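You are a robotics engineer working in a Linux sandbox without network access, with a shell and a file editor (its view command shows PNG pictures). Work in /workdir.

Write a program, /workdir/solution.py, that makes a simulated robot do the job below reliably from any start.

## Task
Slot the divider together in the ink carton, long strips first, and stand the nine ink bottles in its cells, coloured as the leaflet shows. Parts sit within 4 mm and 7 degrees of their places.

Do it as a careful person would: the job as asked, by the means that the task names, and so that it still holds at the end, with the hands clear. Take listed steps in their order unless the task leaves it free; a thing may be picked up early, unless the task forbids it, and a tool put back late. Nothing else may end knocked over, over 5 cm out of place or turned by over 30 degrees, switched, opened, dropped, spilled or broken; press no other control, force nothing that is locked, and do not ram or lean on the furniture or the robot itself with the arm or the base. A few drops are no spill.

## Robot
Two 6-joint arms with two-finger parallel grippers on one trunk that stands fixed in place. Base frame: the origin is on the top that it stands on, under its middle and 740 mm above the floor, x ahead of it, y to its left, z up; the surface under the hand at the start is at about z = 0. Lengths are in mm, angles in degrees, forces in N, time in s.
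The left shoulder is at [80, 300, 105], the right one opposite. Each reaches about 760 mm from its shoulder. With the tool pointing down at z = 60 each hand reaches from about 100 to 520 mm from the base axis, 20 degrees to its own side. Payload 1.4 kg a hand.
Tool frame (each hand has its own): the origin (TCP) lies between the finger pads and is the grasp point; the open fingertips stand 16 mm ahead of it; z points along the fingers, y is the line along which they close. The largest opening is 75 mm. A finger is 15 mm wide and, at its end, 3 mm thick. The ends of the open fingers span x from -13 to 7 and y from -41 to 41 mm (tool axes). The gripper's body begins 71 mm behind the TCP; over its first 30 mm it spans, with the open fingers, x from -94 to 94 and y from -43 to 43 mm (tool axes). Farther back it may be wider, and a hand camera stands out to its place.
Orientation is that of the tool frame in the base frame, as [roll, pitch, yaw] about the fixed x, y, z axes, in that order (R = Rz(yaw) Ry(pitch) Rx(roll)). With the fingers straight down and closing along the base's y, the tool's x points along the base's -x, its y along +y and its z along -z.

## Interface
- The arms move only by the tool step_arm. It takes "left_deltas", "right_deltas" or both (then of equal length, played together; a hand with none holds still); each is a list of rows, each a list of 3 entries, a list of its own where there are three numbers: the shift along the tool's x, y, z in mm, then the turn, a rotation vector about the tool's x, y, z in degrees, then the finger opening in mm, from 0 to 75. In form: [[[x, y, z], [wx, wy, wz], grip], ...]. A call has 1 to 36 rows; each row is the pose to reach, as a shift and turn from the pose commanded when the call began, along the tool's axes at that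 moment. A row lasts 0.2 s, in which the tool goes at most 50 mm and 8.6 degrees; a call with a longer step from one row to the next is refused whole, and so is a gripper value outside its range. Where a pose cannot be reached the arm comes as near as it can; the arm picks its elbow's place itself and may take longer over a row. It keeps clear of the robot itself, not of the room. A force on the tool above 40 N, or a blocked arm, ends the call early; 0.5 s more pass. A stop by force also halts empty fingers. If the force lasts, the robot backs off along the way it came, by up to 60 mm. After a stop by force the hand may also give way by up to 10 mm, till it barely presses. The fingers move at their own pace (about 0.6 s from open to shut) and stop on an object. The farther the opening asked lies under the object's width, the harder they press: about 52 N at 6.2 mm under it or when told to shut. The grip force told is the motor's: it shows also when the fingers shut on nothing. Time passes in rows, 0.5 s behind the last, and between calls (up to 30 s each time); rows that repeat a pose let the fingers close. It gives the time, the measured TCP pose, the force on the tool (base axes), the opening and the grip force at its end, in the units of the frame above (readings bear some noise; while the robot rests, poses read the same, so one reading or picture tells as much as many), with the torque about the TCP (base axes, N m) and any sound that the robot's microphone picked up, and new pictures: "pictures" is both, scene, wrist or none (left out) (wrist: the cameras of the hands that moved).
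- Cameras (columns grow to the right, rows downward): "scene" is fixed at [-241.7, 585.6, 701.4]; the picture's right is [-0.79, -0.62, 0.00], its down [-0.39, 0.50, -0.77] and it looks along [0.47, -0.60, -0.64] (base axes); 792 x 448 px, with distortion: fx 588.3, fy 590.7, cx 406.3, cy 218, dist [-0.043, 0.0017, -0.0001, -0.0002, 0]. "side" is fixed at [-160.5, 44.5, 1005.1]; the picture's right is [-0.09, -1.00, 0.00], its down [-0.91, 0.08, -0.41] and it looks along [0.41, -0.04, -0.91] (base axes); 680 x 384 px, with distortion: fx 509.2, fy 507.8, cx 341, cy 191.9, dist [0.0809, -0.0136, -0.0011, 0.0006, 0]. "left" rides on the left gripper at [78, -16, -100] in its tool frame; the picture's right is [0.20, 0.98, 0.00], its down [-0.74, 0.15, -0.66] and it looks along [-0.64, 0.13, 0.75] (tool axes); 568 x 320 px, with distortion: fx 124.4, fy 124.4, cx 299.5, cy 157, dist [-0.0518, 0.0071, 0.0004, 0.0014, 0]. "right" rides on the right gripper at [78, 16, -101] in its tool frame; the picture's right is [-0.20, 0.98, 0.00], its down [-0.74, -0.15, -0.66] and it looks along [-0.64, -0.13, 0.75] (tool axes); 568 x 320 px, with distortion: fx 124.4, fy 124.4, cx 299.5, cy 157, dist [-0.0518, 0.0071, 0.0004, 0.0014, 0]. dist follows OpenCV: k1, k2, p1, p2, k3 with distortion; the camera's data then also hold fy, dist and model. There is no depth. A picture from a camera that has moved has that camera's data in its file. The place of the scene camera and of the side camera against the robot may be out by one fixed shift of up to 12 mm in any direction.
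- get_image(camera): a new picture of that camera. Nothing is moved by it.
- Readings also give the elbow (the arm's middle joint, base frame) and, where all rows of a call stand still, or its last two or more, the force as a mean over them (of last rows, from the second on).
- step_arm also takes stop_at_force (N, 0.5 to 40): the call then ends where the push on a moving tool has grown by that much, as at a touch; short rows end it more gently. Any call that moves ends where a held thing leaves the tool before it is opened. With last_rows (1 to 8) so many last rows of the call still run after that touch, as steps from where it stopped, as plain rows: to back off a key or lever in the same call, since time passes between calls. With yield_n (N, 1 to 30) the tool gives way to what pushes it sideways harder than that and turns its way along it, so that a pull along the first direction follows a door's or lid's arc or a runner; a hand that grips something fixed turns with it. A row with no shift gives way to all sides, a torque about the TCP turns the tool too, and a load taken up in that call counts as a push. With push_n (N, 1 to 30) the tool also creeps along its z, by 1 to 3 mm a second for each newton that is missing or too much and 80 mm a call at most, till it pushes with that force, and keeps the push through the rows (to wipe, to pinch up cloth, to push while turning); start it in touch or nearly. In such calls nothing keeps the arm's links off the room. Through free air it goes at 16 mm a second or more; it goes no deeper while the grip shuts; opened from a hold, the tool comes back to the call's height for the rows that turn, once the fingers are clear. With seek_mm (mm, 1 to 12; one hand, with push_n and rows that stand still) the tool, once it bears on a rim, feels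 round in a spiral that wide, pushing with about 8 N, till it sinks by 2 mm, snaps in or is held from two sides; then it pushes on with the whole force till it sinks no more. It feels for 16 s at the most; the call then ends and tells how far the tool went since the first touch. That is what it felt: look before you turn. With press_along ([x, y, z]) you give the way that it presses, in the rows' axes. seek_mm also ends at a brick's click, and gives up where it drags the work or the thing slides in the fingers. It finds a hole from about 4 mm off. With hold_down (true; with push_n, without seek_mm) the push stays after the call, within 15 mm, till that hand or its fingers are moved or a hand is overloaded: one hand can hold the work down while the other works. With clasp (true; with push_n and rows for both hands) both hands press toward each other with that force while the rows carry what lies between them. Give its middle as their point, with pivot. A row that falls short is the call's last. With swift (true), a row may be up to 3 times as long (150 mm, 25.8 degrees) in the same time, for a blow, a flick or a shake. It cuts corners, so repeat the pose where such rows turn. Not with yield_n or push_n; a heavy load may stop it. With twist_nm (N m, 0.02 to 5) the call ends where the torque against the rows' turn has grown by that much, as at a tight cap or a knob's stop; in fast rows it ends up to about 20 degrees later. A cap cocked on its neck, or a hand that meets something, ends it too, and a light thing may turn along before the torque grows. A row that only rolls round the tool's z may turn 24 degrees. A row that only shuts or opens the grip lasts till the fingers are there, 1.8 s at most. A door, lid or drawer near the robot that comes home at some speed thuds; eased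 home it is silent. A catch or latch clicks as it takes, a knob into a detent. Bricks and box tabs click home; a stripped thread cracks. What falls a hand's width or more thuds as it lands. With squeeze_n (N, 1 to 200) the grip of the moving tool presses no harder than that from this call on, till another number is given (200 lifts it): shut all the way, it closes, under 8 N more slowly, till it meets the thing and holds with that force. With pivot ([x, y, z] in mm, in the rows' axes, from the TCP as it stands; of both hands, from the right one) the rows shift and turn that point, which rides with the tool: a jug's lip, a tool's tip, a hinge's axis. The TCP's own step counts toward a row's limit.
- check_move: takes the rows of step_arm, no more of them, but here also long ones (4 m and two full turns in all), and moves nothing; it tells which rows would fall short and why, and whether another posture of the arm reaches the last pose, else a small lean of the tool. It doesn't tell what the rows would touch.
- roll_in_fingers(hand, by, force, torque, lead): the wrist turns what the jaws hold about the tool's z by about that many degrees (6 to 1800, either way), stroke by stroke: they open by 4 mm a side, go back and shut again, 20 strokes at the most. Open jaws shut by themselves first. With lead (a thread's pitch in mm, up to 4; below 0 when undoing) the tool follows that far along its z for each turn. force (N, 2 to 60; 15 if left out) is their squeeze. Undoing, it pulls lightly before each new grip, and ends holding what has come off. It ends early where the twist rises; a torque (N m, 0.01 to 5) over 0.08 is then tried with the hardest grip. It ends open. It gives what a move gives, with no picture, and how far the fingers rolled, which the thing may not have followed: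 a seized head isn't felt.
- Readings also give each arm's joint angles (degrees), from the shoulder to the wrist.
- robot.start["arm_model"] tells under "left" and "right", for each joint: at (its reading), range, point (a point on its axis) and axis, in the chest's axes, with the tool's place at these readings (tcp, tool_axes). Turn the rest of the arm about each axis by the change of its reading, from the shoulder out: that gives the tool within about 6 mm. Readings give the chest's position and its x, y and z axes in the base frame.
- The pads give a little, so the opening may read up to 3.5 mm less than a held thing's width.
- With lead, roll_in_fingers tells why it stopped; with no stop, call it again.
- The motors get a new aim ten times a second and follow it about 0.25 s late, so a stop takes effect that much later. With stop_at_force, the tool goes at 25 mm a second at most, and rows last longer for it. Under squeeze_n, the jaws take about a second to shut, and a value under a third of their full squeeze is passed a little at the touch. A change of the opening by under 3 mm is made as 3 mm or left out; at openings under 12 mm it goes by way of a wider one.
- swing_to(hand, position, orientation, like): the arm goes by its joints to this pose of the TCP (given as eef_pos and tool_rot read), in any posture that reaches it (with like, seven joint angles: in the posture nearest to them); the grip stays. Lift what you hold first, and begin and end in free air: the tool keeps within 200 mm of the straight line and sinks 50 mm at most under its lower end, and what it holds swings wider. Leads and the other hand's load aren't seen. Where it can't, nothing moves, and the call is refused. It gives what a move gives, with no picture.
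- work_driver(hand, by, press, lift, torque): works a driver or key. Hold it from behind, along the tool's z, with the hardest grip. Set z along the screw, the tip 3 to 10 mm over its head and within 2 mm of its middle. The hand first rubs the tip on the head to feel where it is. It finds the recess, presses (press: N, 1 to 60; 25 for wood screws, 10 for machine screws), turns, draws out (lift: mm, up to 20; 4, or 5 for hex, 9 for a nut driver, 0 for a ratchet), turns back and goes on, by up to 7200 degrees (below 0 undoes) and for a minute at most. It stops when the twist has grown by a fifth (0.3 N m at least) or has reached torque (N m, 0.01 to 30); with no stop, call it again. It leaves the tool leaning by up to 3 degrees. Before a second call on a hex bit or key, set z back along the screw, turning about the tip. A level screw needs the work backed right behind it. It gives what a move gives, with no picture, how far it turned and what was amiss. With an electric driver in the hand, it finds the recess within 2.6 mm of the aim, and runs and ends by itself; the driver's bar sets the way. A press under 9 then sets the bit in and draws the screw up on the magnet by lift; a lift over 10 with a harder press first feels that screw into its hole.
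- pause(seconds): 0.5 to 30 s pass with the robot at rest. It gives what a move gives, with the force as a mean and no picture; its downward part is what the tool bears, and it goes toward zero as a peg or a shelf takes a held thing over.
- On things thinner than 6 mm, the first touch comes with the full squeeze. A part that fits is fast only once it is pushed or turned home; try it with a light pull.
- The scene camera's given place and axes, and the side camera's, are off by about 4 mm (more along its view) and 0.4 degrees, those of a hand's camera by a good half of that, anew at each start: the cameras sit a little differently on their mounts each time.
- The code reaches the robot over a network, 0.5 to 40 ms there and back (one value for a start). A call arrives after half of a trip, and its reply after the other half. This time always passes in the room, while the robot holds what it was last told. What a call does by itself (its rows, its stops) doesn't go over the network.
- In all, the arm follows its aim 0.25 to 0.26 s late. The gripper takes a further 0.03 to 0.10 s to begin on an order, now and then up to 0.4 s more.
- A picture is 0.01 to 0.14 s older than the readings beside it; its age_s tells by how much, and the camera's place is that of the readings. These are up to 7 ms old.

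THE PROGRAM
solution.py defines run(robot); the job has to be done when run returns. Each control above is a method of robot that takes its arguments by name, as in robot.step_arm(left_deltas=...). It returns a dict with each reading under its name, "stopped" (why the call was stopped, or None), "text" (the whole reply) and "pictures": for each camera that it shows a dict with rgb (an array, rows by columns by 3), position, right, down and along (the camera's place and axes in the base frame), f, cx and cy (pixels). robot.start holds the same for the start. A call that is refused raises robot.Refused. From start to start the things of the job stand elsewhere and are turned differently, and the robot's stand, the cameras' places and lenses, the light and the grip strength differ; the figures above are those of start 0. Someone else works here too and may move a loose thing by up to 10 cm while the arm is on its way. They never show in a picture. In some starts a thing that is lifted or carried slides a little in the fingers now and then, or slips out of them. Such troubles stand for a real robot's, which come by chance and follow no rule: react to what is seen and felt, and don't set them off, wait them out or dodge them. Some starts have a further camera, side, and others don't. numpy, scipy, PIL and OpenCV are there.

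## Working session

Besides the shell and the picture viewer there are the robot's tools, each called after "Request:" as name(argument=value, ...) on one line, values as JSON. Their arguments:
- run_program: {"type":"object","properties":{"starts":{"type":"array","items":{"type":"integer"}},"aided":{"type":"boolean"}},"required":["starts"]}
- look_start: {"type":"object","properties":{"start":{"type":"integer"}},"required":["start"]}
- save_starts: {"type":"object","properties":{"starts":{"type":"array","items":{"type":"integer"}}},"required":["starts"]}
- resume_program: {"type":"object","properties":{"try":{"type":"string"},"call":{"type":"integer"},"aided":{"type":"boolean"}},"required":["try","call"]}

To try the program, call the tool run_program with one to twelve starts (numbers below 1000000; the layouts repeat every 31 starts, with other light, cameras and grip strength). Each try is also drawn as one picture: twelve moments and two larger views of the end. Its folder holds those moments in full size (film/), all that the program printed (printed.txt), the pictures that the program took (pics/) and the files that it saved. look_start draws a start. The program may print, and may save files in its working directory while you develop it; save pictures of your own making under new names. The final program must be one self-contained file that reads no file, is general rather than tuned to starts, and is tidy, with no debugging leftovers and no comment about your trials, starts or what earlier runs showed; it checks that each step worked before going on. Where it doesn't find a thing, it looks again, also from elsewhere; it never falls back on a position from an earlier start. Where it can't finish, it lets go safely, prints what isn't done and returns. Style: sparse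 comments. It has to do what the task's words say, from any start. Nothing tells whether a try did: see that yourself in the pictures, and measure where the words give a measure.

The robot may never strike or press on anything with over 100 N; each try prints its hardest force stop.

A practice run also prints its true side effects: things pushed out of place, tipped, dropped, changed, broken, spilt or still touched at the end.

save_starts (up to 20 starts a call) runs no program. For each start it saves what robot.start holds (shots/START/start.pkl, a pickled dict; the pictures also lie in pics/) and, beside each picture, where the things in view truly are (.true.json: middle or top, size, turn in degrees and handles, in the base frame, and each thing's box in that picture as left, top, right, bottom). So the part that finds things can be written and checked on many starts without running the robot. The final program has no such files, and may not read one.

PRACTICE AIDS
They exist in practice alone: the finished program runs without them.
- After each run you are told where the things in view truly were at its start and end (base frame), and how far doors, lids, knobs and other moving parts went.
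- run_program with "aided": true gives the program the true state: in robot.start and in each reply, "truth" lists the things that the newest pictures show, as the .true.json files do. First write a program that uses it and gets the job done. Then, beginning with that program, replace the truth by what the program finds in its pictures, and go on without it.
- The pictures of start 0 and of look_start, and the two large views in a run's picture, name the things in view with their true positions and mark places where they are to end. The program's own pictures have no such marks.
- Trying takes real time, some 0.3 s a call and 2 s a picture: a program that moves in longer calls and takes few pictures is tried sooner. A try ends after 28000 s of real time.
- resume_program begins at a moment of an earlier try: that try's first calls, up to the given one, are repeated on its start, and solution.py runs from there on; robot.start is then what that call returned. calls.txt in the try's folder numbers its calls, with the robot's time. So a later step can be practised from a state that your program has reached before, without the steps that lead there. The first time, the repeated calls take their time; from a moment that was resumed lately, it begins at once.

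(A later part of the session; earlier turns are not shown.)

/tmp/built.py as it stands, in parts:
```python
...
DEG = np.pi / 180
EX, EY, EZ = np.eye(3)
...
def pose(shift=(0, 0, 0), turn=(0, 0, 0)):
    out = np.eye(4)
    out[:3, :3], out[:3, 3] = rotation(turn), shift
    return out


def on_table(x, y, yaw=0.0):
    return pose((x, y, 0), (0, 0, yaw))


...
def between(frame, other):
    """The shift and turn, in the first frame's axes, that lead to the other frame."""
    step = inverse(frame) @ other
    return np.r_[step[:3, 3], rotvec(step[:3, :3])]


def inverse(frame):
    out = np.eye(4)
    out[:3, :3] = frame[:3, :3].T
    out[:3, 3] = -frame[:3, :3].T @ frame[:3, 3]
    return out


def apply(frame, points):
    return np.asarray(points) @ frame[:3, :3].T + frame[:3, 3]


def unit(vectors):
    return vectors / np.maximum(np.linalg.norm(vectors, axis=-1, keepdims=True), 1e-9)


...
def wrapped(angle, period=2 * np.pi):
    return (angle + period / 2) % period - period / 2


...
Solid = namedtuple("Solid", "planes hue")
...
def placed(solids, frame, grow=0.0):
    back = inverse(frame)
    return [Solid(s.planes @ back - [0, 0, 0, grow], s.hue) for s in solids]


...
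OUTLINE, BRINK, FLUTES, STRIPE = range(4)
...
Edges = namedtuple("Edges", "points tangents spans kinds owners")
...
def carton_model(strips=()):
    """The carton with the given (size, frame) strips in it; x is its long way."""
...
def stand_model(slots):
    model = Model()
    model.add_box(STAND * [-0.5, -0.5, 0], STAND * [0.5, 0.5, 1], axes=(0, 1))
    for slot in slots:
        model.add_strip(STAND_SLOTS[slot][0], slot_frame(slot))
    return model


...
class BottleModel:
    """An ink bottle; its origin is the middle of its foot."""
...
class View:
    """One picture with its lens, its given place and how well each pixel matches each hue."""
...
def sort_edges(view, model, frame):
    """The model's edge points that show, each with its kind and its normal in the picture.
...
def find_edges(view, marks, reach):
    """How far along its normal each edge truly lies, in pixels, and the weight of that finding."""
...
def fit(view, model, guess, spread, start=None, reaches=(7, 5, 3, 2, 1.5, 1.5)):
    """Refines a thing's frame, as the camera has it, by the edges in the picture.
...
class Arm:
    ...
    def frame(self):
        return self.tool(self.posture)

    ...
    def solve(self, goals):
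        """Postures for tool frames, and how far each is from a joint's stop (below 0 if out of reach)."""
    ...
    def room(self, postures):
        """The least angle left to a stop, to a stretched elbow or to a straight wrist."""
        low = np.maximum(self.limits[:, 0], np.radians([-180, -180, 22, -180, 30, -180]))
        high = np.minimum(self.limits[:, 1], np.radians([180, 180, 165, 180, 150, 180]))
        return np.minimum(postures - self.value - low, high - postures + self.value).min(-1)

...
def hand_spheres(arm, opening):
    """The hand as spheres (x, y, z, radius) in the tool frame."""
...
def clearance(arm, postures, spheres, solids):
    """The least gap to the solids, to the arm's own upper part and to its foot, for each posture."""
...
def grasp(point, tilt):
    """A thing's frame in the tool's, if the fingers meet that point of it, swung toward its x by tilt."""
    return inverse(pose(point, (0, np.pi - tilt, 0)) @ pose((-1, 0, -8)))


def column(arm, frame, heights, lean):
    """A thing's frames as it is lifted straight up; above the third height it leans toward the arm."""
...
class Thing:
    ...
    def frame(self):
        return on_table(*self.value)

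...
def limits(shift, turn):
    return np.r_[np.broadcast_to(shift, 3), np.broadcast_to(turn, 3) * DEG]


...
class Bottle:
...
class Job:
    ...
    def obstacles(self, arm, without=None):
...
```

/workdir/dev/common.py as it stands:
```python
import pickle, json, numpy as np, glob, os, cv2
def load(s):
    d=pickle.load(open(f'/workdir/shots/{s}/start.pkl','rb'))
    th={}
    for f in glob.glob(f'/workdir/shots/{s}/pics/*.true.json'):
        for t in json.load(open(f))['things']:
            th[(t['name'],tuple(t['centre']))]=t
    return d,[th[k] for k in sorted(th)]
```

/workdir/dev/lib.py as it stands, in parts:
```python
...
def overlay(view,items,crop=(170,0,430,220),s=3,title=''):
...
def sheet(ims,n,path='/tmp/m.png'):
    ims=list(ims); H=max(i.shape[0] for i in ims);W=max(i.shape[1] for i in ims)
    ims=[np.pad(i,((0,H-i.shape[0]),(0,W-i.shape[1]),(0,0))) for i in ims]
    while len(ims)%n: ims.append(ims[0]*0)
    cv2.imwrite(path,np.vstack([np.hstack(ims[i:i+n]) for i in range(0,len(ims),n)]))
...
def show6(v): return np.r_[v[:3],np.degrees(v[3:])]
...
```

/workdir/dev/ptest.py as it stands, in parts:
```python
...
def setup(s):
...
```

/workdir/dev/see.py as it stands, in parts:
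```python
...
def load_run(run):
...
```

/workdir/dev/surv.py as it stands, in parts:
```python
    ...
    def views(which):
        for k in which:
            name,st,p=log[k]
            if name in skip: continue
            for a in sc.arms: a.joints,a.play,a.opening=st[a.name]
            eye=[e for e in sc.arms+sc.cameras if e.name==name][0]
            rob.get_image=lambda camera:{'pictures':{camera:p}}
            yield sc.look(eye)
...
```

View /tmp/m.png

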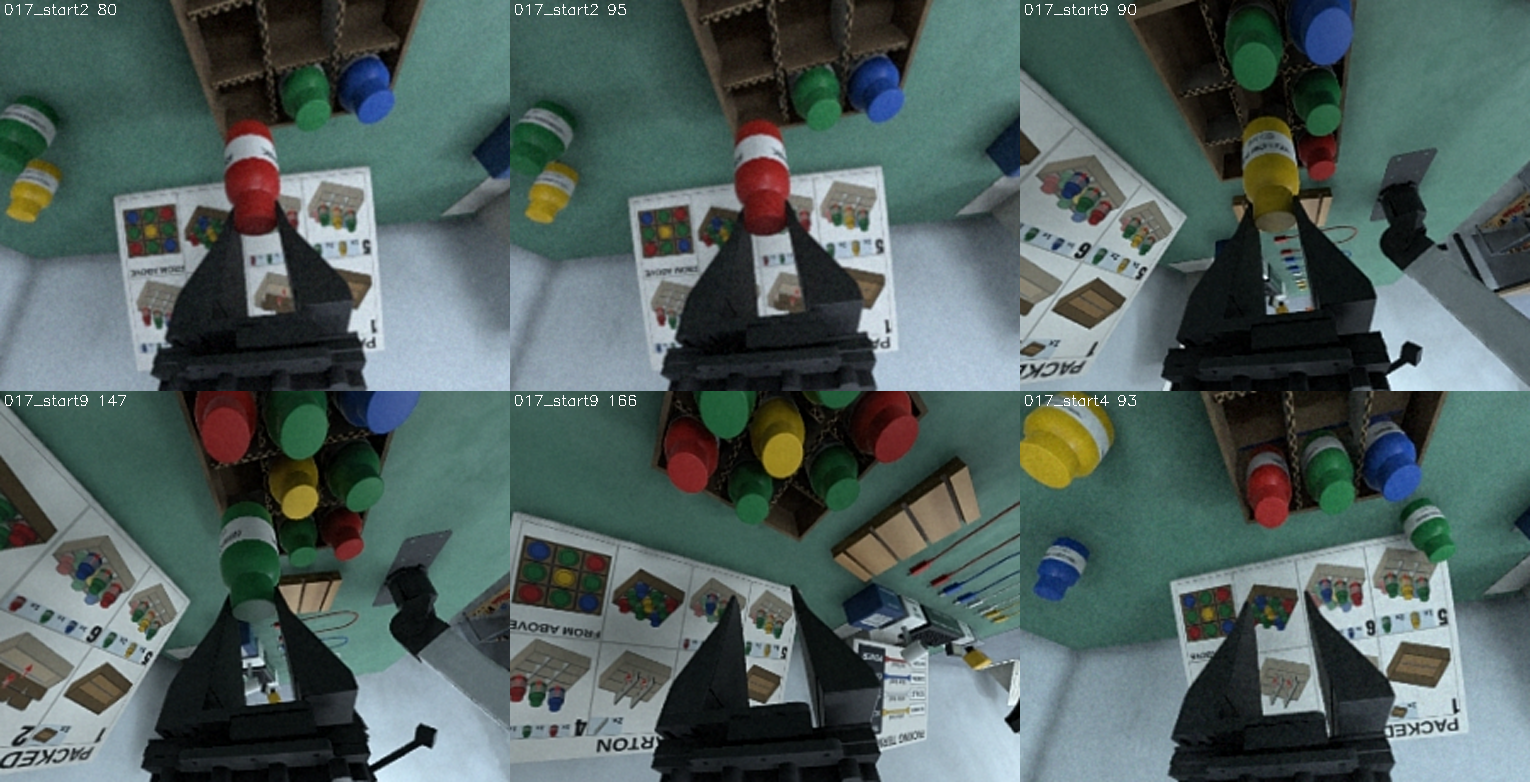

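```bash
cd /workdir/dev; cat > bias.py <<'E'
from see import *
import sys
rows=[]
for d in sorted(glob.glob('/workdir/runs/'+sys.argv[1]+'*')):
    run=d.split('/')[-1]
    V,FT=pickle.load(open(d+'/views.pkl','rb')); T={v[0]:(v[7],v[1]) for v in V}
    by={}
    for n,tag,(cls,hue,lines,solids),fr,front,extra in FT: by.setdefault(n,{})[tag]=(cls,hue,fr,extra)
    out={}
    for n,f in by.items():
        if 'held' in f and 'carton' in f and T[n][0]:
            truth=T[n][0]; c=[t for t in truth if t['name']=='ink carton']
            if not c: continue
            C=f['carton'][2]; H=f['held'][2]; bottle=f['held'][0]=='BottleModel'
            mid=apply(H,[0,0,39.5*bottle]); est=apply(inverse(C),mid)
            best=None
            for flip in (0,180):
                CT=on_table(*c[0]['centre'][:2],(c[0]['yaw']+flip)*DEG)
                for t in truth:
                    if ('bottle' if bottle else 'divider') in t['name']:
                        e=apply(inverse(CT),t['centre'])-est
                        if best is None or np.linalg.norm(e)<np.linalg.norm(best): best=e
            if best is None or np.linalg.norm(best)>10 or (bottle and est[2]<75): continue
            e=C[:3,:3]@best; ray=unit(mid); side=unit(np.cross([0,1,0],ray)); down=np.cross(ray,side)
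            out.setdefault((T[n][1],'bottle' if bottle else 'strip'),[]).append([e@side,e@down,e@ray,np.linalg.norm(mid)])
    for k,v in sorted(out.items()): v=np.array(v); print(run,k,len(v),v.mean(0),v.std(0))
E
python3 bias.py 017; python3 bias.py 016
```

```text
017_start1 ('left', 'strip') 21 [ -0.22   0.14   0.2  141.09] [0.73 1.08 1.77 6.81]
017_start2 ('right', 'bottle') 11 [ -0.71   0.44  -2.97 157.  ] [0.64 0.45 0.8  1.38]
017_start2 ('right', 'strip') 19 [ -0.18   0.14  -0.39 147.83] [0.47 0.64 0.65 4.2 ]
017_start3 ('right', 'bottle') 32 [ -0.39   0.07  -2.59 150.56] [0.5  0.91 0.96 3.07]
017_start3 ('right', 'strip') 22 [ -0.17   0.8    0.13 139.83] [0.75 0.91 1.06 3.22]
017_start4 ('right', 'bottle') 6 [  0.39   0.14  -3.6  154.87] [0.43 0.66 0.96 1.52]
017_start4 ('right', 'strip') 33 [  0.1    0.36  -0.29 142.45] [0.45 0.68 0.87 2.98]
017_start5 ('right', 'strip') 31 [  0.09  -0.23   0.43 139.12] [ 0.43  0.7   0.72 11.37]
017_start7 ('left', 'bottle') 3 [ -0.91   0.83  -3.73 134.32] [0.19 0.29 0.5  0.2 ]
017_start7 ('right', 'bottle') 4 [ -0.11   0.23  -1.09 152.99] [0.15 0.42 0.62 1.4 ]
017_start7 ('right', 'strip') 16 [ -0.06  -0.04  -0.78 138.68] [ 0.43  0.82  0.71 11.97]
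017_start8 ('right', 'strip') 17 [ -0.64  -0.15  -0.83 141.04] [0.91 1.57 1.96 3.35]
017_start9 ('left', 'bottle') 22 [ -0.24   0.56  -1.12 147.59] [0.57 0.6  1.97 2.63]
017_start9 ('left', 'strip') 22 [ -0.2   -0.34   0.02 138.56] [0.43 0.51 0.58 3.48]
017_start9 ('right', 'bottle') 14 [  0.08  -0.53  -0.87 154.83] [0.83 0.78 1.68 2.84]
016_start0 ('left', 'strip') 16 [ -0.09  -1.87   0.69 141.86] [0.68 1.9  1.74 2.44]
016_start0 ('right', 'bottle') 7 [  0.78   0.27  -1.32 148.19] [0.59 0.3  1.54 3.13]
016_start13 ('right', 'bottle') 12 [  0.06   0.3   -0.89 152.25] [0.58 0.66 1.55 2.37]
016_start13 ('right', 'strip') 16 [ -0.24  -1.18  -0.56 144.46] [0.59 1.58 1.11 2.27]
016_start20 ('left', 'bottle') 5 [ -0.12   0.77  -0.81 156.1 ] [0.4  0.53 0.98 0.79]
016_start20 ('left', 'strip') 16 [  0.11  -0.03  -1.44 141.33] [ 0.57  1.13  1.03 10.28]
016_start6 ('left', 'bottle') 15 [  0.31   0.27  -2.59 152.45] [0.43 0.49 1.83 4.89]
016_start6 ('left', 'strip') 16 [ -0.18   0.48  -0.89 144.03] [0.64 1.21 1.35 2.97]
```

```bash
cd /workdir/dev; cat > bias2.py <<'E'
from see import *
import sys
def cases(prefixes):
    for d in sorted(sum([glob.glob('/workdir/runs/'+p+'*') for p in prefixes],[])):
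        run=d.split('/')[-1]; views,fits=load_run(run); by={}
        for n,tag,m,fr,front,extra in fits: by.setdefault(n,{})[tag]=(m,fr,front,extra)
        for n,f in by.items():
            truth=views[n].truth
            if 'held' in f and 'carton' in f and truth and isinstance(f['held'][0],BottleModel):
                c=[t for t in truth if t['name']=='ink carton']
                if not c: continue
                C=f['carton'][1]; H=f['held'][1]; mid=apply(H,[0,0,39.5]); est=apply(inverse(C),mid); best=None
                for flip in (0,180):
                    CT=on_table(*c[0]['centre'][:2],(c[0]['yaw']+flip)*DEG)
                    for t in truth:
                        if 'bottle' in t['name']:
                            e=apply(inverse(CT),t['centre'])-est
                            if best is None or np.linalg.norm(e)<np.linalg.norm(best): best=e
                if best is None or np.linalg.norm(best)>10 or est[2]<88: continue
                v=views[n]; v.in_front=f['held'][2]
                yield run,n,v,f['held'][0],H,mid+C[:3,:3]@best,f['held'][3]
if __name__=='__main__':
    data=list(cases(['016','017'])); pickle.dump([(r,n,v.rgb.astype(np.uint8),v.focal,v.centre,v.dist,[tuple(s) for s in v.in_front],m.solids[0].hue,H,t,g) for r,n,v,m,H,t,g in data],open('/tmp/held.pkl','wb'))
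    res={}
    for run,n,v,m,H,t,g in data:
        mid=apply(H,[0,0,39.5]); ray=unit(mid); G=pose(ray*((t-mid)@ray))@H
        r=G[:3,:3].T@ray; S=np.diag(limits((2,2,2),(0.01,0.01,0.01))**2); P=np.eye(3)-np.outer(r,r); S[:3,:3]=4*P+1e-4*np.eye(3)
        f=fit(v,m,G,S,reaches=(2,1.5,1.5)); mk=sort_edges(v,m,f.frame); o,w=find_edges(v,mk,2.0)
        z=mk.points[:,2].round(1); far=(unit(mk.points[:,:2])@unit(inverse(f.frame)[:2,3]))
        groups={'foot':z==0,'lab0':z==17.5,'lab1':z==40.5,'topside':(z==79)&(abs(far)<0.5),'topfar':(z==79)&(far<=-0.5),'topnear':(z==79)&(far>=0.5),'low':(z>0)&(z<17),'sh':(z>41)&(z<60),'cap':(z>60)&(z<79)}
        res.setdefault((run,m.solids[0].hue),[]).append([np.median((o/mk.scales)[g&(w>0)]) if (g&(w>0)).any() else np.nan for g in groups.values()])
    print(list(groups))
    import warnings; warnings.simplefilter('ignore')
    for k,v in sorted(res.items(),key=lambda k:k[0][::-1]): print('%-12s %-6s'%k,'%2d'%len(v),np.nanmean(v,0))
E
python3 bias2.py
```

```text
['foot', 'lab0', 'lab1', 'topside', 'topfar', 'topnear', 'low', 'sh', 'cap']
016_start0   blue    2 [-0.06 -0.23 -0.11   nan -0.78   nan  0.4   0.22   nan]
016_start13  blue    2 [-0.07 -0.42 -0.18   nan  0.16   nan  0.51  0.21   nan]
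016_start20  blue    2 [-0.02 -0.17 -0.05   nan  0.12   nan   nan  0.06  1.96]
016_start6   blue    2 [-0.05 -0.13 -0.03   nan -0.26   nan   nan -0.1    nan]
017_start2   blue    2 [-0.27 -0.16  0.05   nan -1.14   nan  0.45 -0.27   nan]
017_start3   blue    2 [-0.22 -0.33  0.02   nan -1.32   nan   nan  0.16   nan]
017_start4   blue    2 [-0.21 -0.06  0.09   nan -1.14   nan   nan -0.16 -0.64]
017_start7   blue    2 [-0.52  0.01  0.4    nan -1.93   nan -0.62 -0.24 -0.68]
017_start9   blue    2 [ 0.07 -0.    0.05   nan -0.03   nan   nan  0.18   nan]
016_start0   green   2 [-0.34 -0.31 -0.11   nan   nan   nan  0.61  0.09 -1.01]
016_start13  green   5 [-0.13 -0.34 -0.06   nan -0.31   nan  0.85 -0.26   nan]
016_start20  green   2 [-0.24 -0.23 -0.01   nan  0.46   nan  0.98 -0.28 -0.26]
016_start6   green   5 [-0.3  -0.19 -0.     nan -0.62   nan  0.68 -0.4  -0.74]
017_start2   green   4 [-0.35 -0.29 -0.04   nan -1.05   nan  0.63 -0.38 -1.03]
017_start3   green  18 [-0.38 -0.33  0.02   nan -1.49   nan  0.65 -0.03 -0.91]
017_start4   green   2 [-0.42 -0.11 -0.06   nan -1.68   nan  0.57 -0.76   nan]
017_start7   green   2 [-0.22 -0.17 -0.05   nan -0.51   nan   nan -0.24   nan]
017_start9   green  18 [-0.15 -0.43 -0.05   nan -0.88   nan  0.86  0.06 -0.3 ]
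016_start0   red     2 [-0.19 -0.11  0.02   nan -0.85   nan  0.79  0.38 -0.22]
016_start13  red     2 [-0.38 -0.15 -0.12   nan -0.93   nan  0.34 -0.46 -0.62]
016_start6   red     2 [-0.09 -0.05 -0.09   nan -1.66   nan   nan -0.76   nan]
017_start2   red     2 [-0.46 -0.13 -0.     nan -1.58   nan  0.06 -0.98   nan]
017_start3   red     2 [-0.14 -0.23 -0.02   nan -0.67   nan   nan  0.12 -0.85]
017_start4   red     2 [-0.46 -0.13 -0.05   nan -0.71   nan  0.21 -0.59 -0.8 ]
017_start7   red     2 [-0.11 -0.11 -0.01   nan -0.47   nan  0.95  0.24  0.38]
017_start9   red     4 [-0.18 -0.22  0.01   nan -1.02   nan  1.09  0.06  0.09]
016_start13  yellow  2 [-0.16 -0.02 -0.02   nan -0.73   nan  1.02  0.16   nan]
016_start6   yellow  2 [-0.22 -0.02  0.06   nan -0.85   nan  0.34 -0.07 -0.18]
017_start9   yellow  4 [-0.13 -0.05 -0.09   nan -0.57   nan  0.49 -0.14   nan]
```

```bash
cd /workdir/dev; python3 see.py 017_start3 3 5 250,60,350,180 57r 57h 83h >/dev/null; cp /tmp/m.png /tmp/a.png; python3 see.py 017_start9 3 5 250,60,350,180 82r 82h 110h; python3 -c "
import cv2,numpy as np
cv2.imwrite('/tmp/m.png',np.vstack([cv2.imread('/tmp/a.png'),cv2.imread('/tmp/m.png')]))"
```

```text
(no output)
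```

View /tmp/m.png

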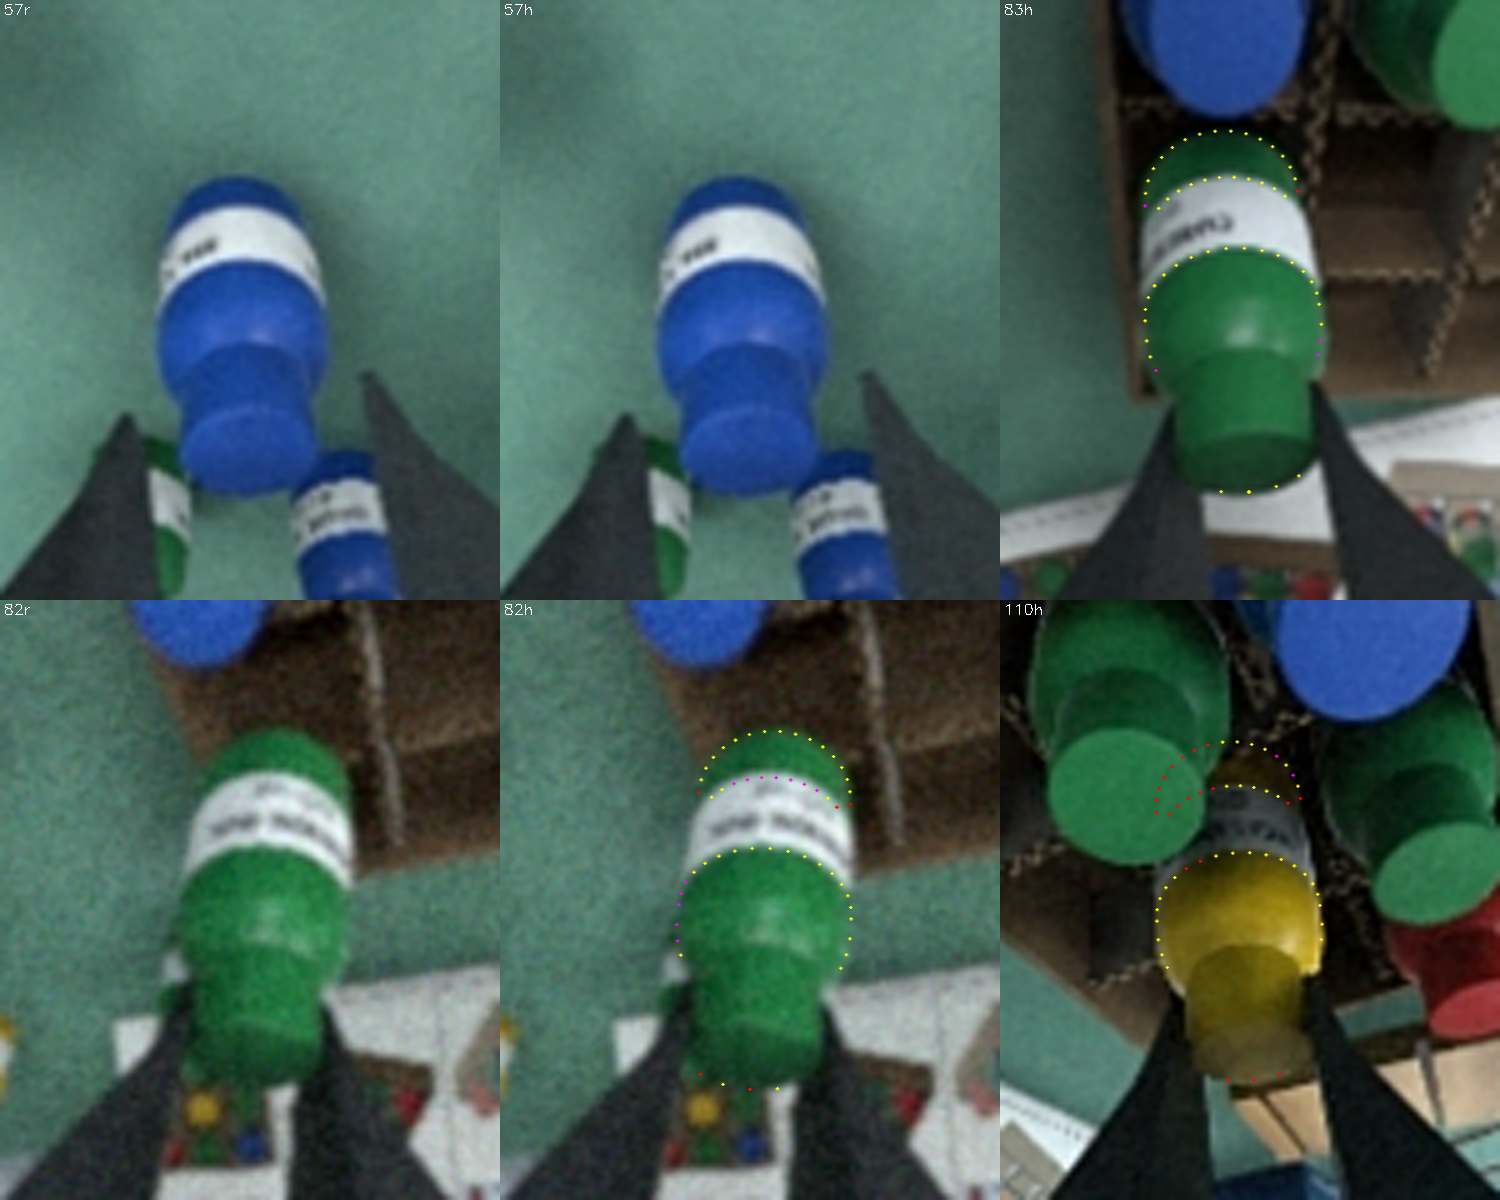

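```bash
cd /workdir/dev; cat > tr.py <<'E'
# tr.py run first last : true places of the strips and carton at each picture
from see import *
views,fits=load_run(sys.argv[1]); last=None
for n in range(int(sys.argv[2]),int(sys.argv[3])+1):
    T=views[n].truth if n in views else None
    if not T: continue
    c=[t for t in T if t['name']=='ink carton']
    if not c: continue
    C=on_table(*c[0]['centre'][:2],c[0]['yaw']*DEG)
    s='c(%d %d %d) '%(*c[0]['centre'][:2],c[0]['yaw'])+' '.join('%s(%.0f %.0f %.0f|%.0f,%d)'%(t['name'][0],*apply(inverse(C),t['centre']),wrapped(t['yaw']-c[0]['yaw'],90),t['tilt']) for t in T if ('divider' in t['name'] or 'bottle' in t['name'] and len(sys.argv)>4) and (abs(apply(inverse(C),t['centre']))[:2]<90).all())
    if s!=last: print(n,views[n].name,s)
    last=s
E
python3 tr.py 017_start4 27 48; python3 tr.py 017_start5 27 66; awk '/PLAN short/{f=1} f' ../runs/017_start5/trace.txt | sed -n '18,42p' | cut -c1-150
```

```text
27 right c(357 -234 -86) l(0 -24 25|0,0) l(1 23 25|0,0)
33 right c(357 -234 -86) l(0 -24 25|0,0) s(-28 -2 118|0,1) l(1 23 25|0,0)
34 right c(357 -234 -86) l(0 -24 25|0,0) s(-29 2 89|0,8) l(1 23 25|0,0)
35 right c(360 -233 -87) l(1 -24 25|1,0) s(-24 -1 60|1,9) l(1 22 25|1,4)
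36 right c(360 -233 -87) l(1 -24 25|1,0) s(-27 -3 113|0,1) l(1 20 25|1,9)
37 right c(360 -233 -87) l(1 -24 25|1,0) s(-24 -1 87|0,9) l(1 20 25|1,9)
38 right c(364 -232 -87) l(1 -25 25|1,1) s(-25 1 56|-1,0) l(1 -1 6|0,90)
39 right c(365 -232 -88) l(0 -25 25|2,0) s(-27 -1 51|1,0) l(1 -1 6|1,90)
40 right c(366 -232 -88) l(-1 -22 25|1,6) s(-28 1 29|1,0) l(-0 -1 6|1,90)
41 right c(366 -231 -88) l(0 -24 25|1,0) s(-25 -3 113|0,1) l(1 -0 6|1,90)
42 right c(366 -231 -88) l(0 -24 25|1,0) s(-26 -1 86|1,9) l(1 -0 6|1,90)
43 right c(369 -231 -88) l(0 -24 25|0,1) s(-26 1 55|0,0) l(1 -1 6|0,90)
44 right c(369 -231 -88) l(0 -24 25|0,0) s(-27 1 49|0,1) l(1 -1 6|0,90)
45 right c(372 -231 -88) l(-1 -22 25|0,4) s(-28 1 29|0,0) l(0 0 6|0,90)
46 right c(371 -230 -88) l(0 -24 25|0,0) s(-27 -4 111|0,1) l(1 -0 6|0,90)
47 right c(371 -230 -88) l(0 -24 25|0,0) s(-27 -1 89|0,10) l(1 -0 6|0,90)
48 right c(374 -230 -89) l(-0 -24 25|0,1) s(-24 0 55|0,0) l(1 -1 6|0,90)
27 right c(424 -263 -81) l(0 -24 25|0,0) l(-0 23 25|1,0)
28 right c(424 -263 -81) l(0 -24 25|0,0) l(-0 23 25|1,1)
33 right c(424 -263 -81) l(0 -24 25|0,0) s(-25 -2 116|-1,0) l(-0 23 25|1,1)
34 right c(424 -263 -81) l(0 -24 25|0,0) s(-28 -4 87|1,9) l(-0 23 25|1,1)
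35 right c(428 -261 -81) l(-0 -1 19|1,101) s(-26 6 65|0,4) l(-0 44 11|0,101)
36 scene c(426 -260 -82) l(0 3 6|0,90) l(-0 48 6|0,90)
44 right c(426 -260 -82) l(0 3 6|0,90) s(-21 2 108|0,0) l(-0 48 6|0,90)
45 right c(426 -260 -82) l(0 3 6|0,90) s(-27 -2 88|0,9) l(-0 48 6|0,90)
46 right c(433 -259 -82) l(-0 -3 23|1,104) s(-29 7 64|0,5) l(-1 41 12|0,104)
47 scene c(430 -257 -83) l(0 2 6|0,90) l(-0 47 6|0,90)
55 right c(430 -257 -83) l(0 2 6|0,90) s(-23 1 110|0,0) l(-0 47 6|0,90)
56 right c(430 -257 -83) l(0 2 6|0,90) s(-25 -2 88|0,9) l(-0 47 6|0,90)
57 right c(428 -256 -83) l(0 2 6|1,90) s(-26 -1 52|1,1) l(-0 47 6|0,90)
58 right c(428 -256 -83) l(0 2 6|1,90) s(-26 -1 47|0,1) l(-0 47 6|0,90)
59 right c(427 -256 -82) l(1 4 6|0,90) s(-26 1 29|-1,0) l(1 47 6|0,90)
60 right c(429 -256 -83) l(-1 3 6|0,90) s(-29 -3 113|1,0) l(-0 47 6|0,90)
61 right c(429 -256 -83) l(-1 3 6|0,90) s(-26 -1 88|0,9) l(-0 47 6|0,90)
62 right c(428 -255 -83) l(-1 3 6|0,90) s(-25 -1 54|0,1) l(-0 47 6|0,90)
63 right c(428 -255 -83) l(-1 3 6|0,90) s(-26 0 50|0,1) l(-0 47 6|0,90)
64 right c(429 -254 -83) l(0 3 6|0,90) s(-26 0 29|0,1) l(1 47 6|0,90)
65 right c(430 -254 -83) l(0 4 6|0,90) s(-26 -3 117|0,1) l(-0 47 6|0,90)
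66 right c(430 -254 -83) l(0 4 6|0,90) s(-26 0 88|0,10) l(-0 47 6|0,90)
 236   pic 34 held 0.92 -0.8 -0.0 0.4 -0.0 0.4 -0.0 w 3.6 
 236   pic 34 carton out 1.2 sup 0.99 n 190 surp 1 at 442.5 -255.3 -79.4 | rel -27.3 -4.2 87.6 6.9 -6.3 90.2 | true-est -0.7 0.5 -0.6 tilt 9
 237       go#101 rows 1 err 2.6 0.5 1.1 | 0.1 0.0 -0.1 -0.6 0.2 0.3 F -0.7 -0.9 2.8
 238       go#102 rows 1 err 0.8 -0.3 -0.6 | 0.0 0.1 0.0 -0.2 0.2 0.2 F -1.1 -0.6 0.6
 238     steer 0.5 0.7 -0.6 -0.7 -0.0 0.2 -0.5
 239       go#103 rows 5 err 0.2 0.3 0.3 | -0.1 -0.1 0.1 -0.1 -0.2 -0.1 F 7.3 0.3 1.7
 239     steer 0.9 1.0 0.3 1.2 0.2 -0.1 0.1
 240       go#104 rows 1 err 0.5 0.0 0.3 | 0.0 -0.0 0.0 -0.1 0.0 -0.1 F 3.9 0.3 -0.6
 240     steer 0.6 0.7 0.0 -0.3 0.1 0.9 0.4
 243       go#105 rows 10 err 11.4 1.4 11.7 | -0.1 -0.7 -0.9 -1.8 0.2 0.3 F 0.9 0.8 7.6
 244   pic 35 held 0.92 -0.3 -0.0 0.0 0.0 0.0 -0.0 w 3.6 
 246 NOTE the carton is no longer there
 251       go#107 rows 5 err -1.1 0.0 -1.3 | 0.0 0.1 0.1 0.2 0.0 0.0 F -0.2 -0.4 -4.4
 253       go#108 rows 5 err 0.3 1.5 0.3 | 0.1 0.2 -0.3 0.2 -0.3 -0.0 F -7.6 -1.0 -3.1
 256       go#109 rows 12 err -1.9 1.6 1.1 | 0.3 -0.6 0.1 0.3 0.6 1.6 F 3.4 0.3 2.7
 257       go#110 rows 2 err 0.3 0.4 1.9 | 0.1 -0.3 -0.2 -0.0 0.3 0.6 F -1.3 1.1 -2.0
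 258       go#111 rows 1 err 1.3 -0.7 -1.3 | -0.0 0.5 0.0 -0.2 0.1 0.2 F 2.0 1.5 2.3
 263       go#116 rows 11 err 0.5 -1.9 -3.1 | 0.1 0.8 0.2 -0.2 -0.4 -0.1 F 2.9 -1.8 4.2
 266       go#118 rows 10 err 2.7 -0.6 4.1 | -0.5 -0.2 -0.7 0.1 0.2 -0.1 F 2.0 -0.4 -0.1
 270       go#120 rows 18 err -5.6 -5.1 -6.8 | 0.4 0.2 1.2 0.9 -0.3 0.3 F -0.6 -0.5 -1.9
 273       go#121 rows 11 err -5.3 -0.0 -1.4 | 0.2 -0.5 0.5 0.6 -0.8 -0.9 F -2.2 -3.2 -2.9
 276       go#123 rows 10 err 2.6 1.4 -2.3 | -0.4 0.5 0.2 -0.5 0.3 0.4 F 0.5 -3.7 -4.3
 281       go#125 rows 18 err 3.5 -0.5 7.4 | 0.1 -0.1 -1.4 0.0 -0.2 -0.1 F 3.5 0.7 2.4
 294 SURVEY [ 442.96 -250.11  -79.86] [387.24 -58.42 -96.21] [ 571.2  -287.36] [('bgrgygrgb', 2.8), ('bbbbbbbbb', 0.2)] r2(256,-427)0.93 g2(506,-477)0
 308       go#126 rows 12 err 1.9 -1.6 -3.3 | -0.3 0.6 -0.0 -0.3 0.0 -0.0 F -7.3 -1.9 -3.1
```

```bash
cd /workdir/dev; cat > z.py <<'E'
from see import *
ims=[]
def lastfit(fits,n,tag): return [f for f in fits if f[0]<n and f[1]==tag][-1]
import re
for run,n,k in [('017_start2',80,2),('017_start2',95,2),('017_start9',90,4),('017_start9',147,7),('017_start9',166,7),('017_start4',93,2)]:
    views,fits=load_run(run); v=views[n]
    val=[l for l in open('/workdir/runs/'+run+'/trace.txt') if 'carton out' in l and int(l.split()[2])<n][-1].split(' at ')[1].split()[:3]
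    C=on_table(float(val[0]),float(val[1]),float(val[2])*DEG); m=lastfit(fits,n,'carton')[2]
    held=[f for f in fits if f[0]==n and f[1]=='held']
    front=[]
    if held: front=held[0][4]+placed(held[0][2].solids,held[0][3],2.0)
    v.in_front=front
    G=inverse(v.frame)@C
    f=fit(v,m,G,np.diag(limits(6,2)**2)); print(run,n,f.support,f.count,show6(between(G,f.frame)))
    v2=front+[s for c in CELLS[:k] for s in placed(BOTTLE_BULK,G@c)]; v.in_front=v2
    f=fit(v,m,G,np.diag(limits(6,2)**2)); print('   contents',f.support,f.count,show6(between(G,f.frame)))
    ims.append(overlay(v,[(m,f.frame)],(210,0,430,140),2.3,'%s %d'%(run,n)))
sheet(ims,3)
E
python3 z.py
```

```text
017_start2 80 0.6811594202898551 82 [ 0.19  0.61  1.16  0.03  0.04 -0.09]
   contents 0.9019607843137255 81 [ 0.19  0.6   1.16  0.03  0.04 -0.09]
017_start2 95 0.6956521739130435 85 [-1.41 -0.66  0.91 -0.07 -0.03  0.22]
   contents 0.9215686274509803 84 [-1.4  -0.63  0.92 -0.07 -0.05  0.22]
017_start9 90 0.6703296703296703 115 [ 1.16 -2.87  3.65  0.56 -0.37 -0.48]
   contents 0.782051282051282 113 [ 1.14 -2.92  3.6   0.49 -0.35 -0.49]
017_start9 147 0.4507042253521127 61 [ 1.   -2.52  4.96  0.45 -0.06 -0.49]
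   contents 0.75 59 [ 1.01 -2.51  4.96  0.44 -0.08 -0.47]
017_start9 166 0.6629213483146067 94 [-0.47 -0.11  0.11  1.02  0.45  0.03]
   contents 0.8382352941176471 88 [-0.47 -0.08  0.17  1.08  0.47  0.02]
017_start4 93 0.6666666666666666 101 [-0.21  0.03 -0.63 -0.59 -0.2   0.19]
   contents 0.85 98 [-0.21  0.04 -0.63 -0.58 -0.2   0.19]
```

View /tmp/m.png

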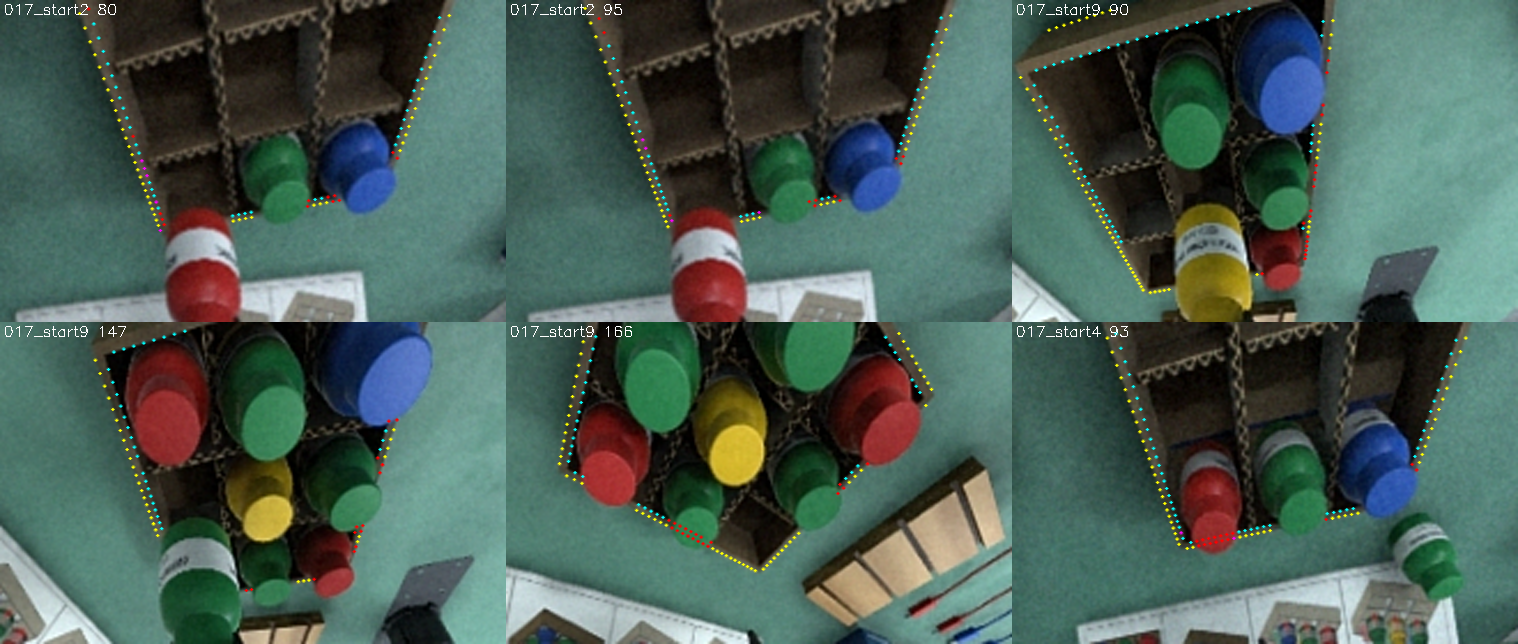

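```bash
cd /workdir/dev; cat ptest.py; time python3 ptest.py 7; python3 - <<'E'
import pickle,numpy as np
s=pickle.load(open('/workdir/shots/7/start.pkl','rb'))
m=s['arm_model']['right']
print(m['range']); print(m['point']); print(m['axis']); print(m['tcp'], m['at'])
E
```

```text
from lib import *
from common import load
import types,time,sys,pickle
leaf=pickle.load(open('leaf.pkl','rb'))
def setup(s):
    d,t=load(s); job=Job(types.SimpleNamespace(start=d)); sc=job.scene
    c=[x for x in t if x['name']=='ink carton'][0]; sc.carton=Thing('carton',carton_model(),on_table(*c['centre'][:2],c['yaw']*DEG))
    L=[x for x in t if 'long' in x['name']]; Sh=[x for x in t if 'short' in x['name']]
    a=np.mean([x['centre'] for x in L],0); b=np.mean([x['centre'] for x in Sh],0)
    sc.stand=Thing('stand',stand_model(range(4)),on_table(*((a+b)/2)[:2],np.arctan2(*(b-a)[1::-1])-np.pi/2))
    sc.things=[sc.carton,sc.stand]+[Thing(k:=x['name'].split()[0],BOTTLES[k],on_table(*x['centre'][:2])) for x in t if 'bottle' in x['name']]
    sc.leaflet=leaf[s%31][0]; job.chart='blue green red green yellow green red green blue'.split()
    return job
def desc(p): return '%s%2.0f%s/%.1f'%(p.arm.name[0],np.degrees(np.arccos(-p.carried[2,2])),'*' if p.place.entry.angle>14*DEG else '',p.cost)
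if __name__=='__main__':
  for s in map(int,sys.argv[1:]):
    job=setup(s); sc=job.scene; t0=time.time(); row=[]
    for (size,_),seat in zip(STAND_SLOTS,STRIP_SEATS):
        try: p=job.choose(Strip(size),seat); row.append(desc(p)); job.arm=p.arm
        except Failed: row.append('NONE')
        job.slots.pop(0); sc.stand.model=stand_model(job.slots); job.strips.append((size,seat)); sc.carton.model=carton_model(job.strips)
    for ink,cell in zip(job.chart,CELLS):
        try: p=job.choose(Bottle(ink),cell); row.append(desc(p)); job.arm=p.arm; sc.things.remove(p.part.holder)
        except Failed: row.append('NONE')
        sc.carton.contents+=placed(BOTTLE_BULK,cell)
    if 'NONE' in row or max(float(r.split('/')[1]) for r in row)>6: print(s,' '.join(row),'%.0fs'%(time.time()-t0),flush=True)
[[-148.0, 173.0], [-88.0, 118.0], [0.0, 0.0], [2.0, 175.0], [-88.0, 88.0], [2.0, 178.0], [-118.0, 118.0]]
[[60.0, -300.0, -40.9], [80.0, -299.8, 0.0], [80.0, -299.8, 0.0], [196.7, -298.8, 236.8], [447.9, -296.6, 259.8], [485.5, -296.3, 184.8], [445.0, -296.3, 150.6]]
[[0.0, 0.0, 1.0], [-0.0088, 1.0, 0.0], [0.0, 0.0, 0.0], [-0.0088, 1.0, 0.0], [-0.0088, 1.0, 0.0], [-0.9996, -0.0088, 0.0259], [-0.026, 0.0098, -0.9996]]
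[397.7, -294.7, 20.8] [0.5, 26.24, 0.0, 72.3, 82.95, 89.43, 0.83]
real	0m14.556s
user	0m14.669s
sys	0m0.068s
```

```bash
cd /workdir/dev; cat > z.py <<'E'
from ptest import *
job=setup(7); sc=job.scene
job.slots=[]; sc.stand.model=stand_model([]); job.strips=[(s,f) for (s,_),f in zip(STAND_SLOTS,STRIP_SEATS)]; sc.carton.model=carton_model(job.strips)
for k in range(3): sc.carton.contents+=placed(BOTTLE_BULK,CELLS[k])
sc.carton.value=np.array([224,-281,18*DEG])
kind=Bottle('green'); target=CELLS[3]
for arm in sc.arms:
  solids=job.obstacles(arm)
  for tilt in (-35,-25,-12,0,12,22,32,42,50):
    carried=grasp((0,0,70),tilt*DEG); out=[]
    for turn in kind.turns:
        seat=sc.carton.frame@target@pose(turn=turn*EZ)
        best=None
        for lean in LEANS:
            fr=column(arm,seat,kind.place_heights,lean); q,room=arm.solve(fr@inverse(carried))
            if room.min()>0:
                g=clearance(arm,q,hand_spheres(arm,kind.ajar),solids); own=clearance(arm,q,hand_spheres(arm,kind.ajar),[])
                r=(min(room.min()/DEG,g.min()),room.min()/DEG,g.min(),own.min(),q[0]/DEG)
                if best is None or r[0]>best[0]: best=r
        if best: out.append((best[0],turn/DEG,*best[1:]))
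    out.sort(key=lambda o:-o[0])
    print(arm.name,tilt,[('%.0f room %.0f gap %.0f own %.0f'%o[1:5],o[5].round().tolist()) for o in out[:2]])
E
python3 z.py
```

```text
left -35 []
left -25 []
left -12 []
left 0 []
left 12 []
left 22 []
left 32 []
left 42 [('255 room 0 gap -26 own 60', [78.0, 51.0, 49.0, 39.0, 84.0, -7.0]), ('270 room 1 gap -32 own 60', [80.0, 51.0, 49.0, 38.0, 96.0, 6.0])]
left 50 [('240 room 27 gap -10 own 60', [75.0, 45.0, 63.0, 25.0, 69.0, -18.0]), ('255 room 35 gap -13 own 60', [78.0, 42.0, 69.0, 19.0, 83.0, -6.0])]
right -35 []
right -25 []
right -12 []
right 0 [('315 room 4 gap 15 own 15', [-7.0, -26.0, 134.0, 72.0, 90.0, 20.0]), ('300 room 4 gap 14 own 17', [-11.0, -28.0, 135.0, 72.0, 90.0, 31.0])]
right 12 [('315 room 1 gap -3 own -3', [-0.0, -39.0, 139.0, 69.0, 95.0, 26.0]), ('330 room 2 gap -12 own -12', [0.0, -39.0, 139.0, 68.0, 93.0, 12.0])]
right 22 [('300 room 0 gap -21 own -1', [11.0, -46.0, 142.0, 71.0, 107.0, 51.0]), ('45 room 2 gap -24 own -3', [-10.0, -42.0, 140.0, 75.0, 69.0, -72.0])]
right 32 [('30 room 3 gap -13 own -9', [-26.0, -48.0, 143.0, 75.0, 59.0, -71.0]), ('300 room 4 gap -15 own -9', [28.0, -50.0, 144.0, 74.0, 120.0, 67.0])]
right 42 [('315 room 1 gap -38 own -38', [46.0, -59.0, 148.0, 76.0, 130.0, 67.0]), ('0 room 6 gap -57 own -57', [-34.0, -69.0, 150.0, 70.0, 58.0, -43.0])]
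right 50 []
```

```bash
cd /workdir/dev; cat > z.py <<'E'
from lib import *
import pickle
D=pickle.load(open('/tmp/held.pkl','rb')); last=None; A=[];B=[]
for r,n,rgb,focal,centre,dist,front,hue,H,t,g in D:
    new=last is None or last[0]!=r or last[2]!=hue or n-last[1]>5; last=(r,n,hue)
    if new:
        def err(H):
            mid=apply(H,[0,0,39.5]); e=t-mid; ray=unit(mid); side=unit(np.cross([0,1,0],ray)); return np.array([e@side,e@np.cross(ray,side),e@ray])
        A.append(err(g)); B.append(err(H)); print(r,n,hue,err(g).round(1),err(H).round(1)) if abs(err(g)[2]+1)>1.8 else 0
print(np.median(A,0),np.std(A,0),np.median(B,0),np.std(B,0),len(A))
E
python3 z.py; python3 - <<'E'
import json
print([t for t in json.load(open('/workdir/shots/0/pics/000_scene.true.json')) if 'bottle' in str(t)][:1] if isinstance(json.load(open('/workdir/shots/0/pics/000_scene.true.json')),list) else '')
E
```

```text
016_start0 57 green [ 1.6  1.3 -4.3] [ 1.4  0.8 -3.2]
016_start13 63 green [-0.1  0.5  1.5] [0.  0.3 1.7]
016_start13 87 yellow [ 1.1 -0.   1.2] [1.2 0.1 0.9]
016_start6 57 green [ 0.4  0.4 -3.6] [ 0.3  0.7 -5.3]
016_start6 65 red [-0.5 -0.4 -4.4] [-0.5 -0.5 -4.8]
016_start6 89 green [ 0.8  0.6 -4.7] [ 0.6  0.5 -3.7]
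017_start2 140 red [-1.1  0.4 -4.3] [-1.3  0.3 -4.8]
017_start3 82 green [-0.9 -0.6 -3.1] [ 0.2  1.  -2.4]
017_start4 71 blue [-0.7 -1.3 -4.6] [-0.5  0.  -4.3]
017_start4 81 green [ 0.5  0.4 -4. ] [ 0.8  1.  -4.1]
017_start7 100 blue [ 0.8 -5.6 -3.2] [-0.8  1.2 -3.5]
017_start9 116 green [-0.5 -1.6 -3. ] [-1.   0.4 -2.6]
017_start9 139 red [-0.3 -1.3 -2.8] [-0.1 -1.2 -2.8]
[-0.18  0.05 -2.43] [0.8  1.25 1.31] [-0.02  0.46 -2.37] [0.72 0.71 1.69] 38
```

```bash
cd /workdir/dev; cat > cal.py <<'E'
from lib import *
import pickle,lib
D=pickle.load(open('/tmp/held.pkl','rb')); V=[]
for r,n,rgb,focal,centre,dist,front,hue,H,t,g in D:
    v=View(dict(rgb=rgb,f=focal[0],fy=focal[1],cx=centre[0]+.5,cy=centre[1]+.5,dist=dist,right=EX,down=EY,along=EZ,position=0*EZ)); v.in_front=[Solid(*s) for s in front]
    G=pose(t-apply(H,[0,0,39.5]))@H; V.append((r,v,hue,G,t))
class M(BottleModel):
    def __init__(s,ink,p): BottleModel.__init__(s,ink); s.p=p
    def edges(s,eye):
        p=s.p; lines=[]; facing=np.arctan2(eye[1],eye[0])
        for radius,z,owner,reach in p['rings']:
            for a in facing+np.linspace(-reach,reach,15)*DEG:
                out=np.array([np.cos(a),np.sin(a),0]); lines.append((radius*out+z*EZ,np.cross(EZ,out),1.5,OUTLINE,owner))
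        for radius,z,slope,owner in p['profile']:
            cosine=(radius-slope*(eye[2]-z))/max(np.hypot(eye[0],eye[1]),1.0)
            if abs(cosine)<0.9:
                for a in facing+np.array([-1,1])*np.arccos(cosine):
                    out=np.array([np.cos(a),np.sin(a),0]); lines.append((radius*out+z*EZ,unit(EZ-slope*out),1.5,OUTLINE,owner))
        return Edges(*map(np.array,zip(*lines)))
def test(make,tilt=3):
    E=[]
    for r,v,hue,G,t in V:
        f=fit(v,make(hue),G,np.diag(limits((5,0.7,6),(0.7,tilt,0.01))**2),reaches=(3,2,1.5,1.5))
        mid=apply(f.frame,[0,0,39.5]); e=t-mid; ray=unit(mid); side=unit(np.cross([0,1,0],ray)); E.append([e@side,e@np.cross(ray,side),e@ray,f.support,f.count])
    E=np.array(E); return E
def rep(name,E): print(name,E.mean(0),E.std(0)[:3],flush=True)
if __name__=='__main__':
    rings=[(20,0,0,75),(20,17.5,0,66),(20,40.5,2,75),(14,79,3,180)]
    low=[(20,z,0,0) for z in (3,7,11,15)]; cap=[(14,z,0,3) for z in (65,69,73,77)]; sh=[(20,42.5,0,2),(19.8,46.5,.12,2),(19.3,49.5,.24,2),(18.5,52,.36,2)]; lab=[(20,z,0,1) for z in (21,25,29,33,37)]
    for name,p in [('base',dict(rings=rings,profile=low+cap+sh)),('no top',dict(rings=rings[:3],profile=low+sh)),('label sides',dict(rings=rings,profile=low+cap+sh+lab)),('no top, label sides',dict(rings=rings[:3],profile=sh+lab)),('rings only',dict(rings=rings[:3],profile=[])),('rings+top',dict(rings=rings,profile=[]))]:
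        for tilt in (3,0.3): rep('%s %.1f'%(name,tilt),test(lambda h:M(h,p),tilt))
E
time python3 cal.py
```

```text
base 3.0 [-0.06  0.25 -1.73  0.89 49.6 ] [0.67 0.8  2.05]
base 0.3 [-0.06  0.27 -1.87  0.9  49.64] [0.66 0.79 1.87]
no top 3.0 [-0.06  0.01 -0.45  0.92 46.12] [0.68 0.89 2.33]
no top 0.3 [-0.07  0.12 -1.12  0.93 46.44] [0.67 0.83 2.  ]
label sides 3.0 [-0.07  0.17 -1.23  0.88 53.76] [0.67 0.83 2.23]
label sides 0.3 [-0.07  0.23 -1.57  0.88 53.85] [0.67 0.8  1.96]
no top, label sides 3.0 [-0.06 -0.09  0.18  0.92 49.75] [0.69 0.87 2.3 ]
no top, label sides 0.3 [-0.08  0.06 -0.7   0.93 49.95] [0.68 0.83 2.  ]
rings only 3.0 [-0.03  0.05 -0.63  0.94 38.63] [0.67 0.94 2.29]
rings only 0.3 [-0.03  0.2  -1.51  0.95 38.84] [0.66 0.83 1.72]
rings+top 3.0 [-0.02  0.3  -2.04  0.92 42.33] [0.66 0.82 1.95]
rings+top 0.3 [-0.02  0.31 -2.07  0.92 42.35] [0.66 0.79 1.71]
real	0m34.930s
user	0m33.539s
sys	0m0.701s
```

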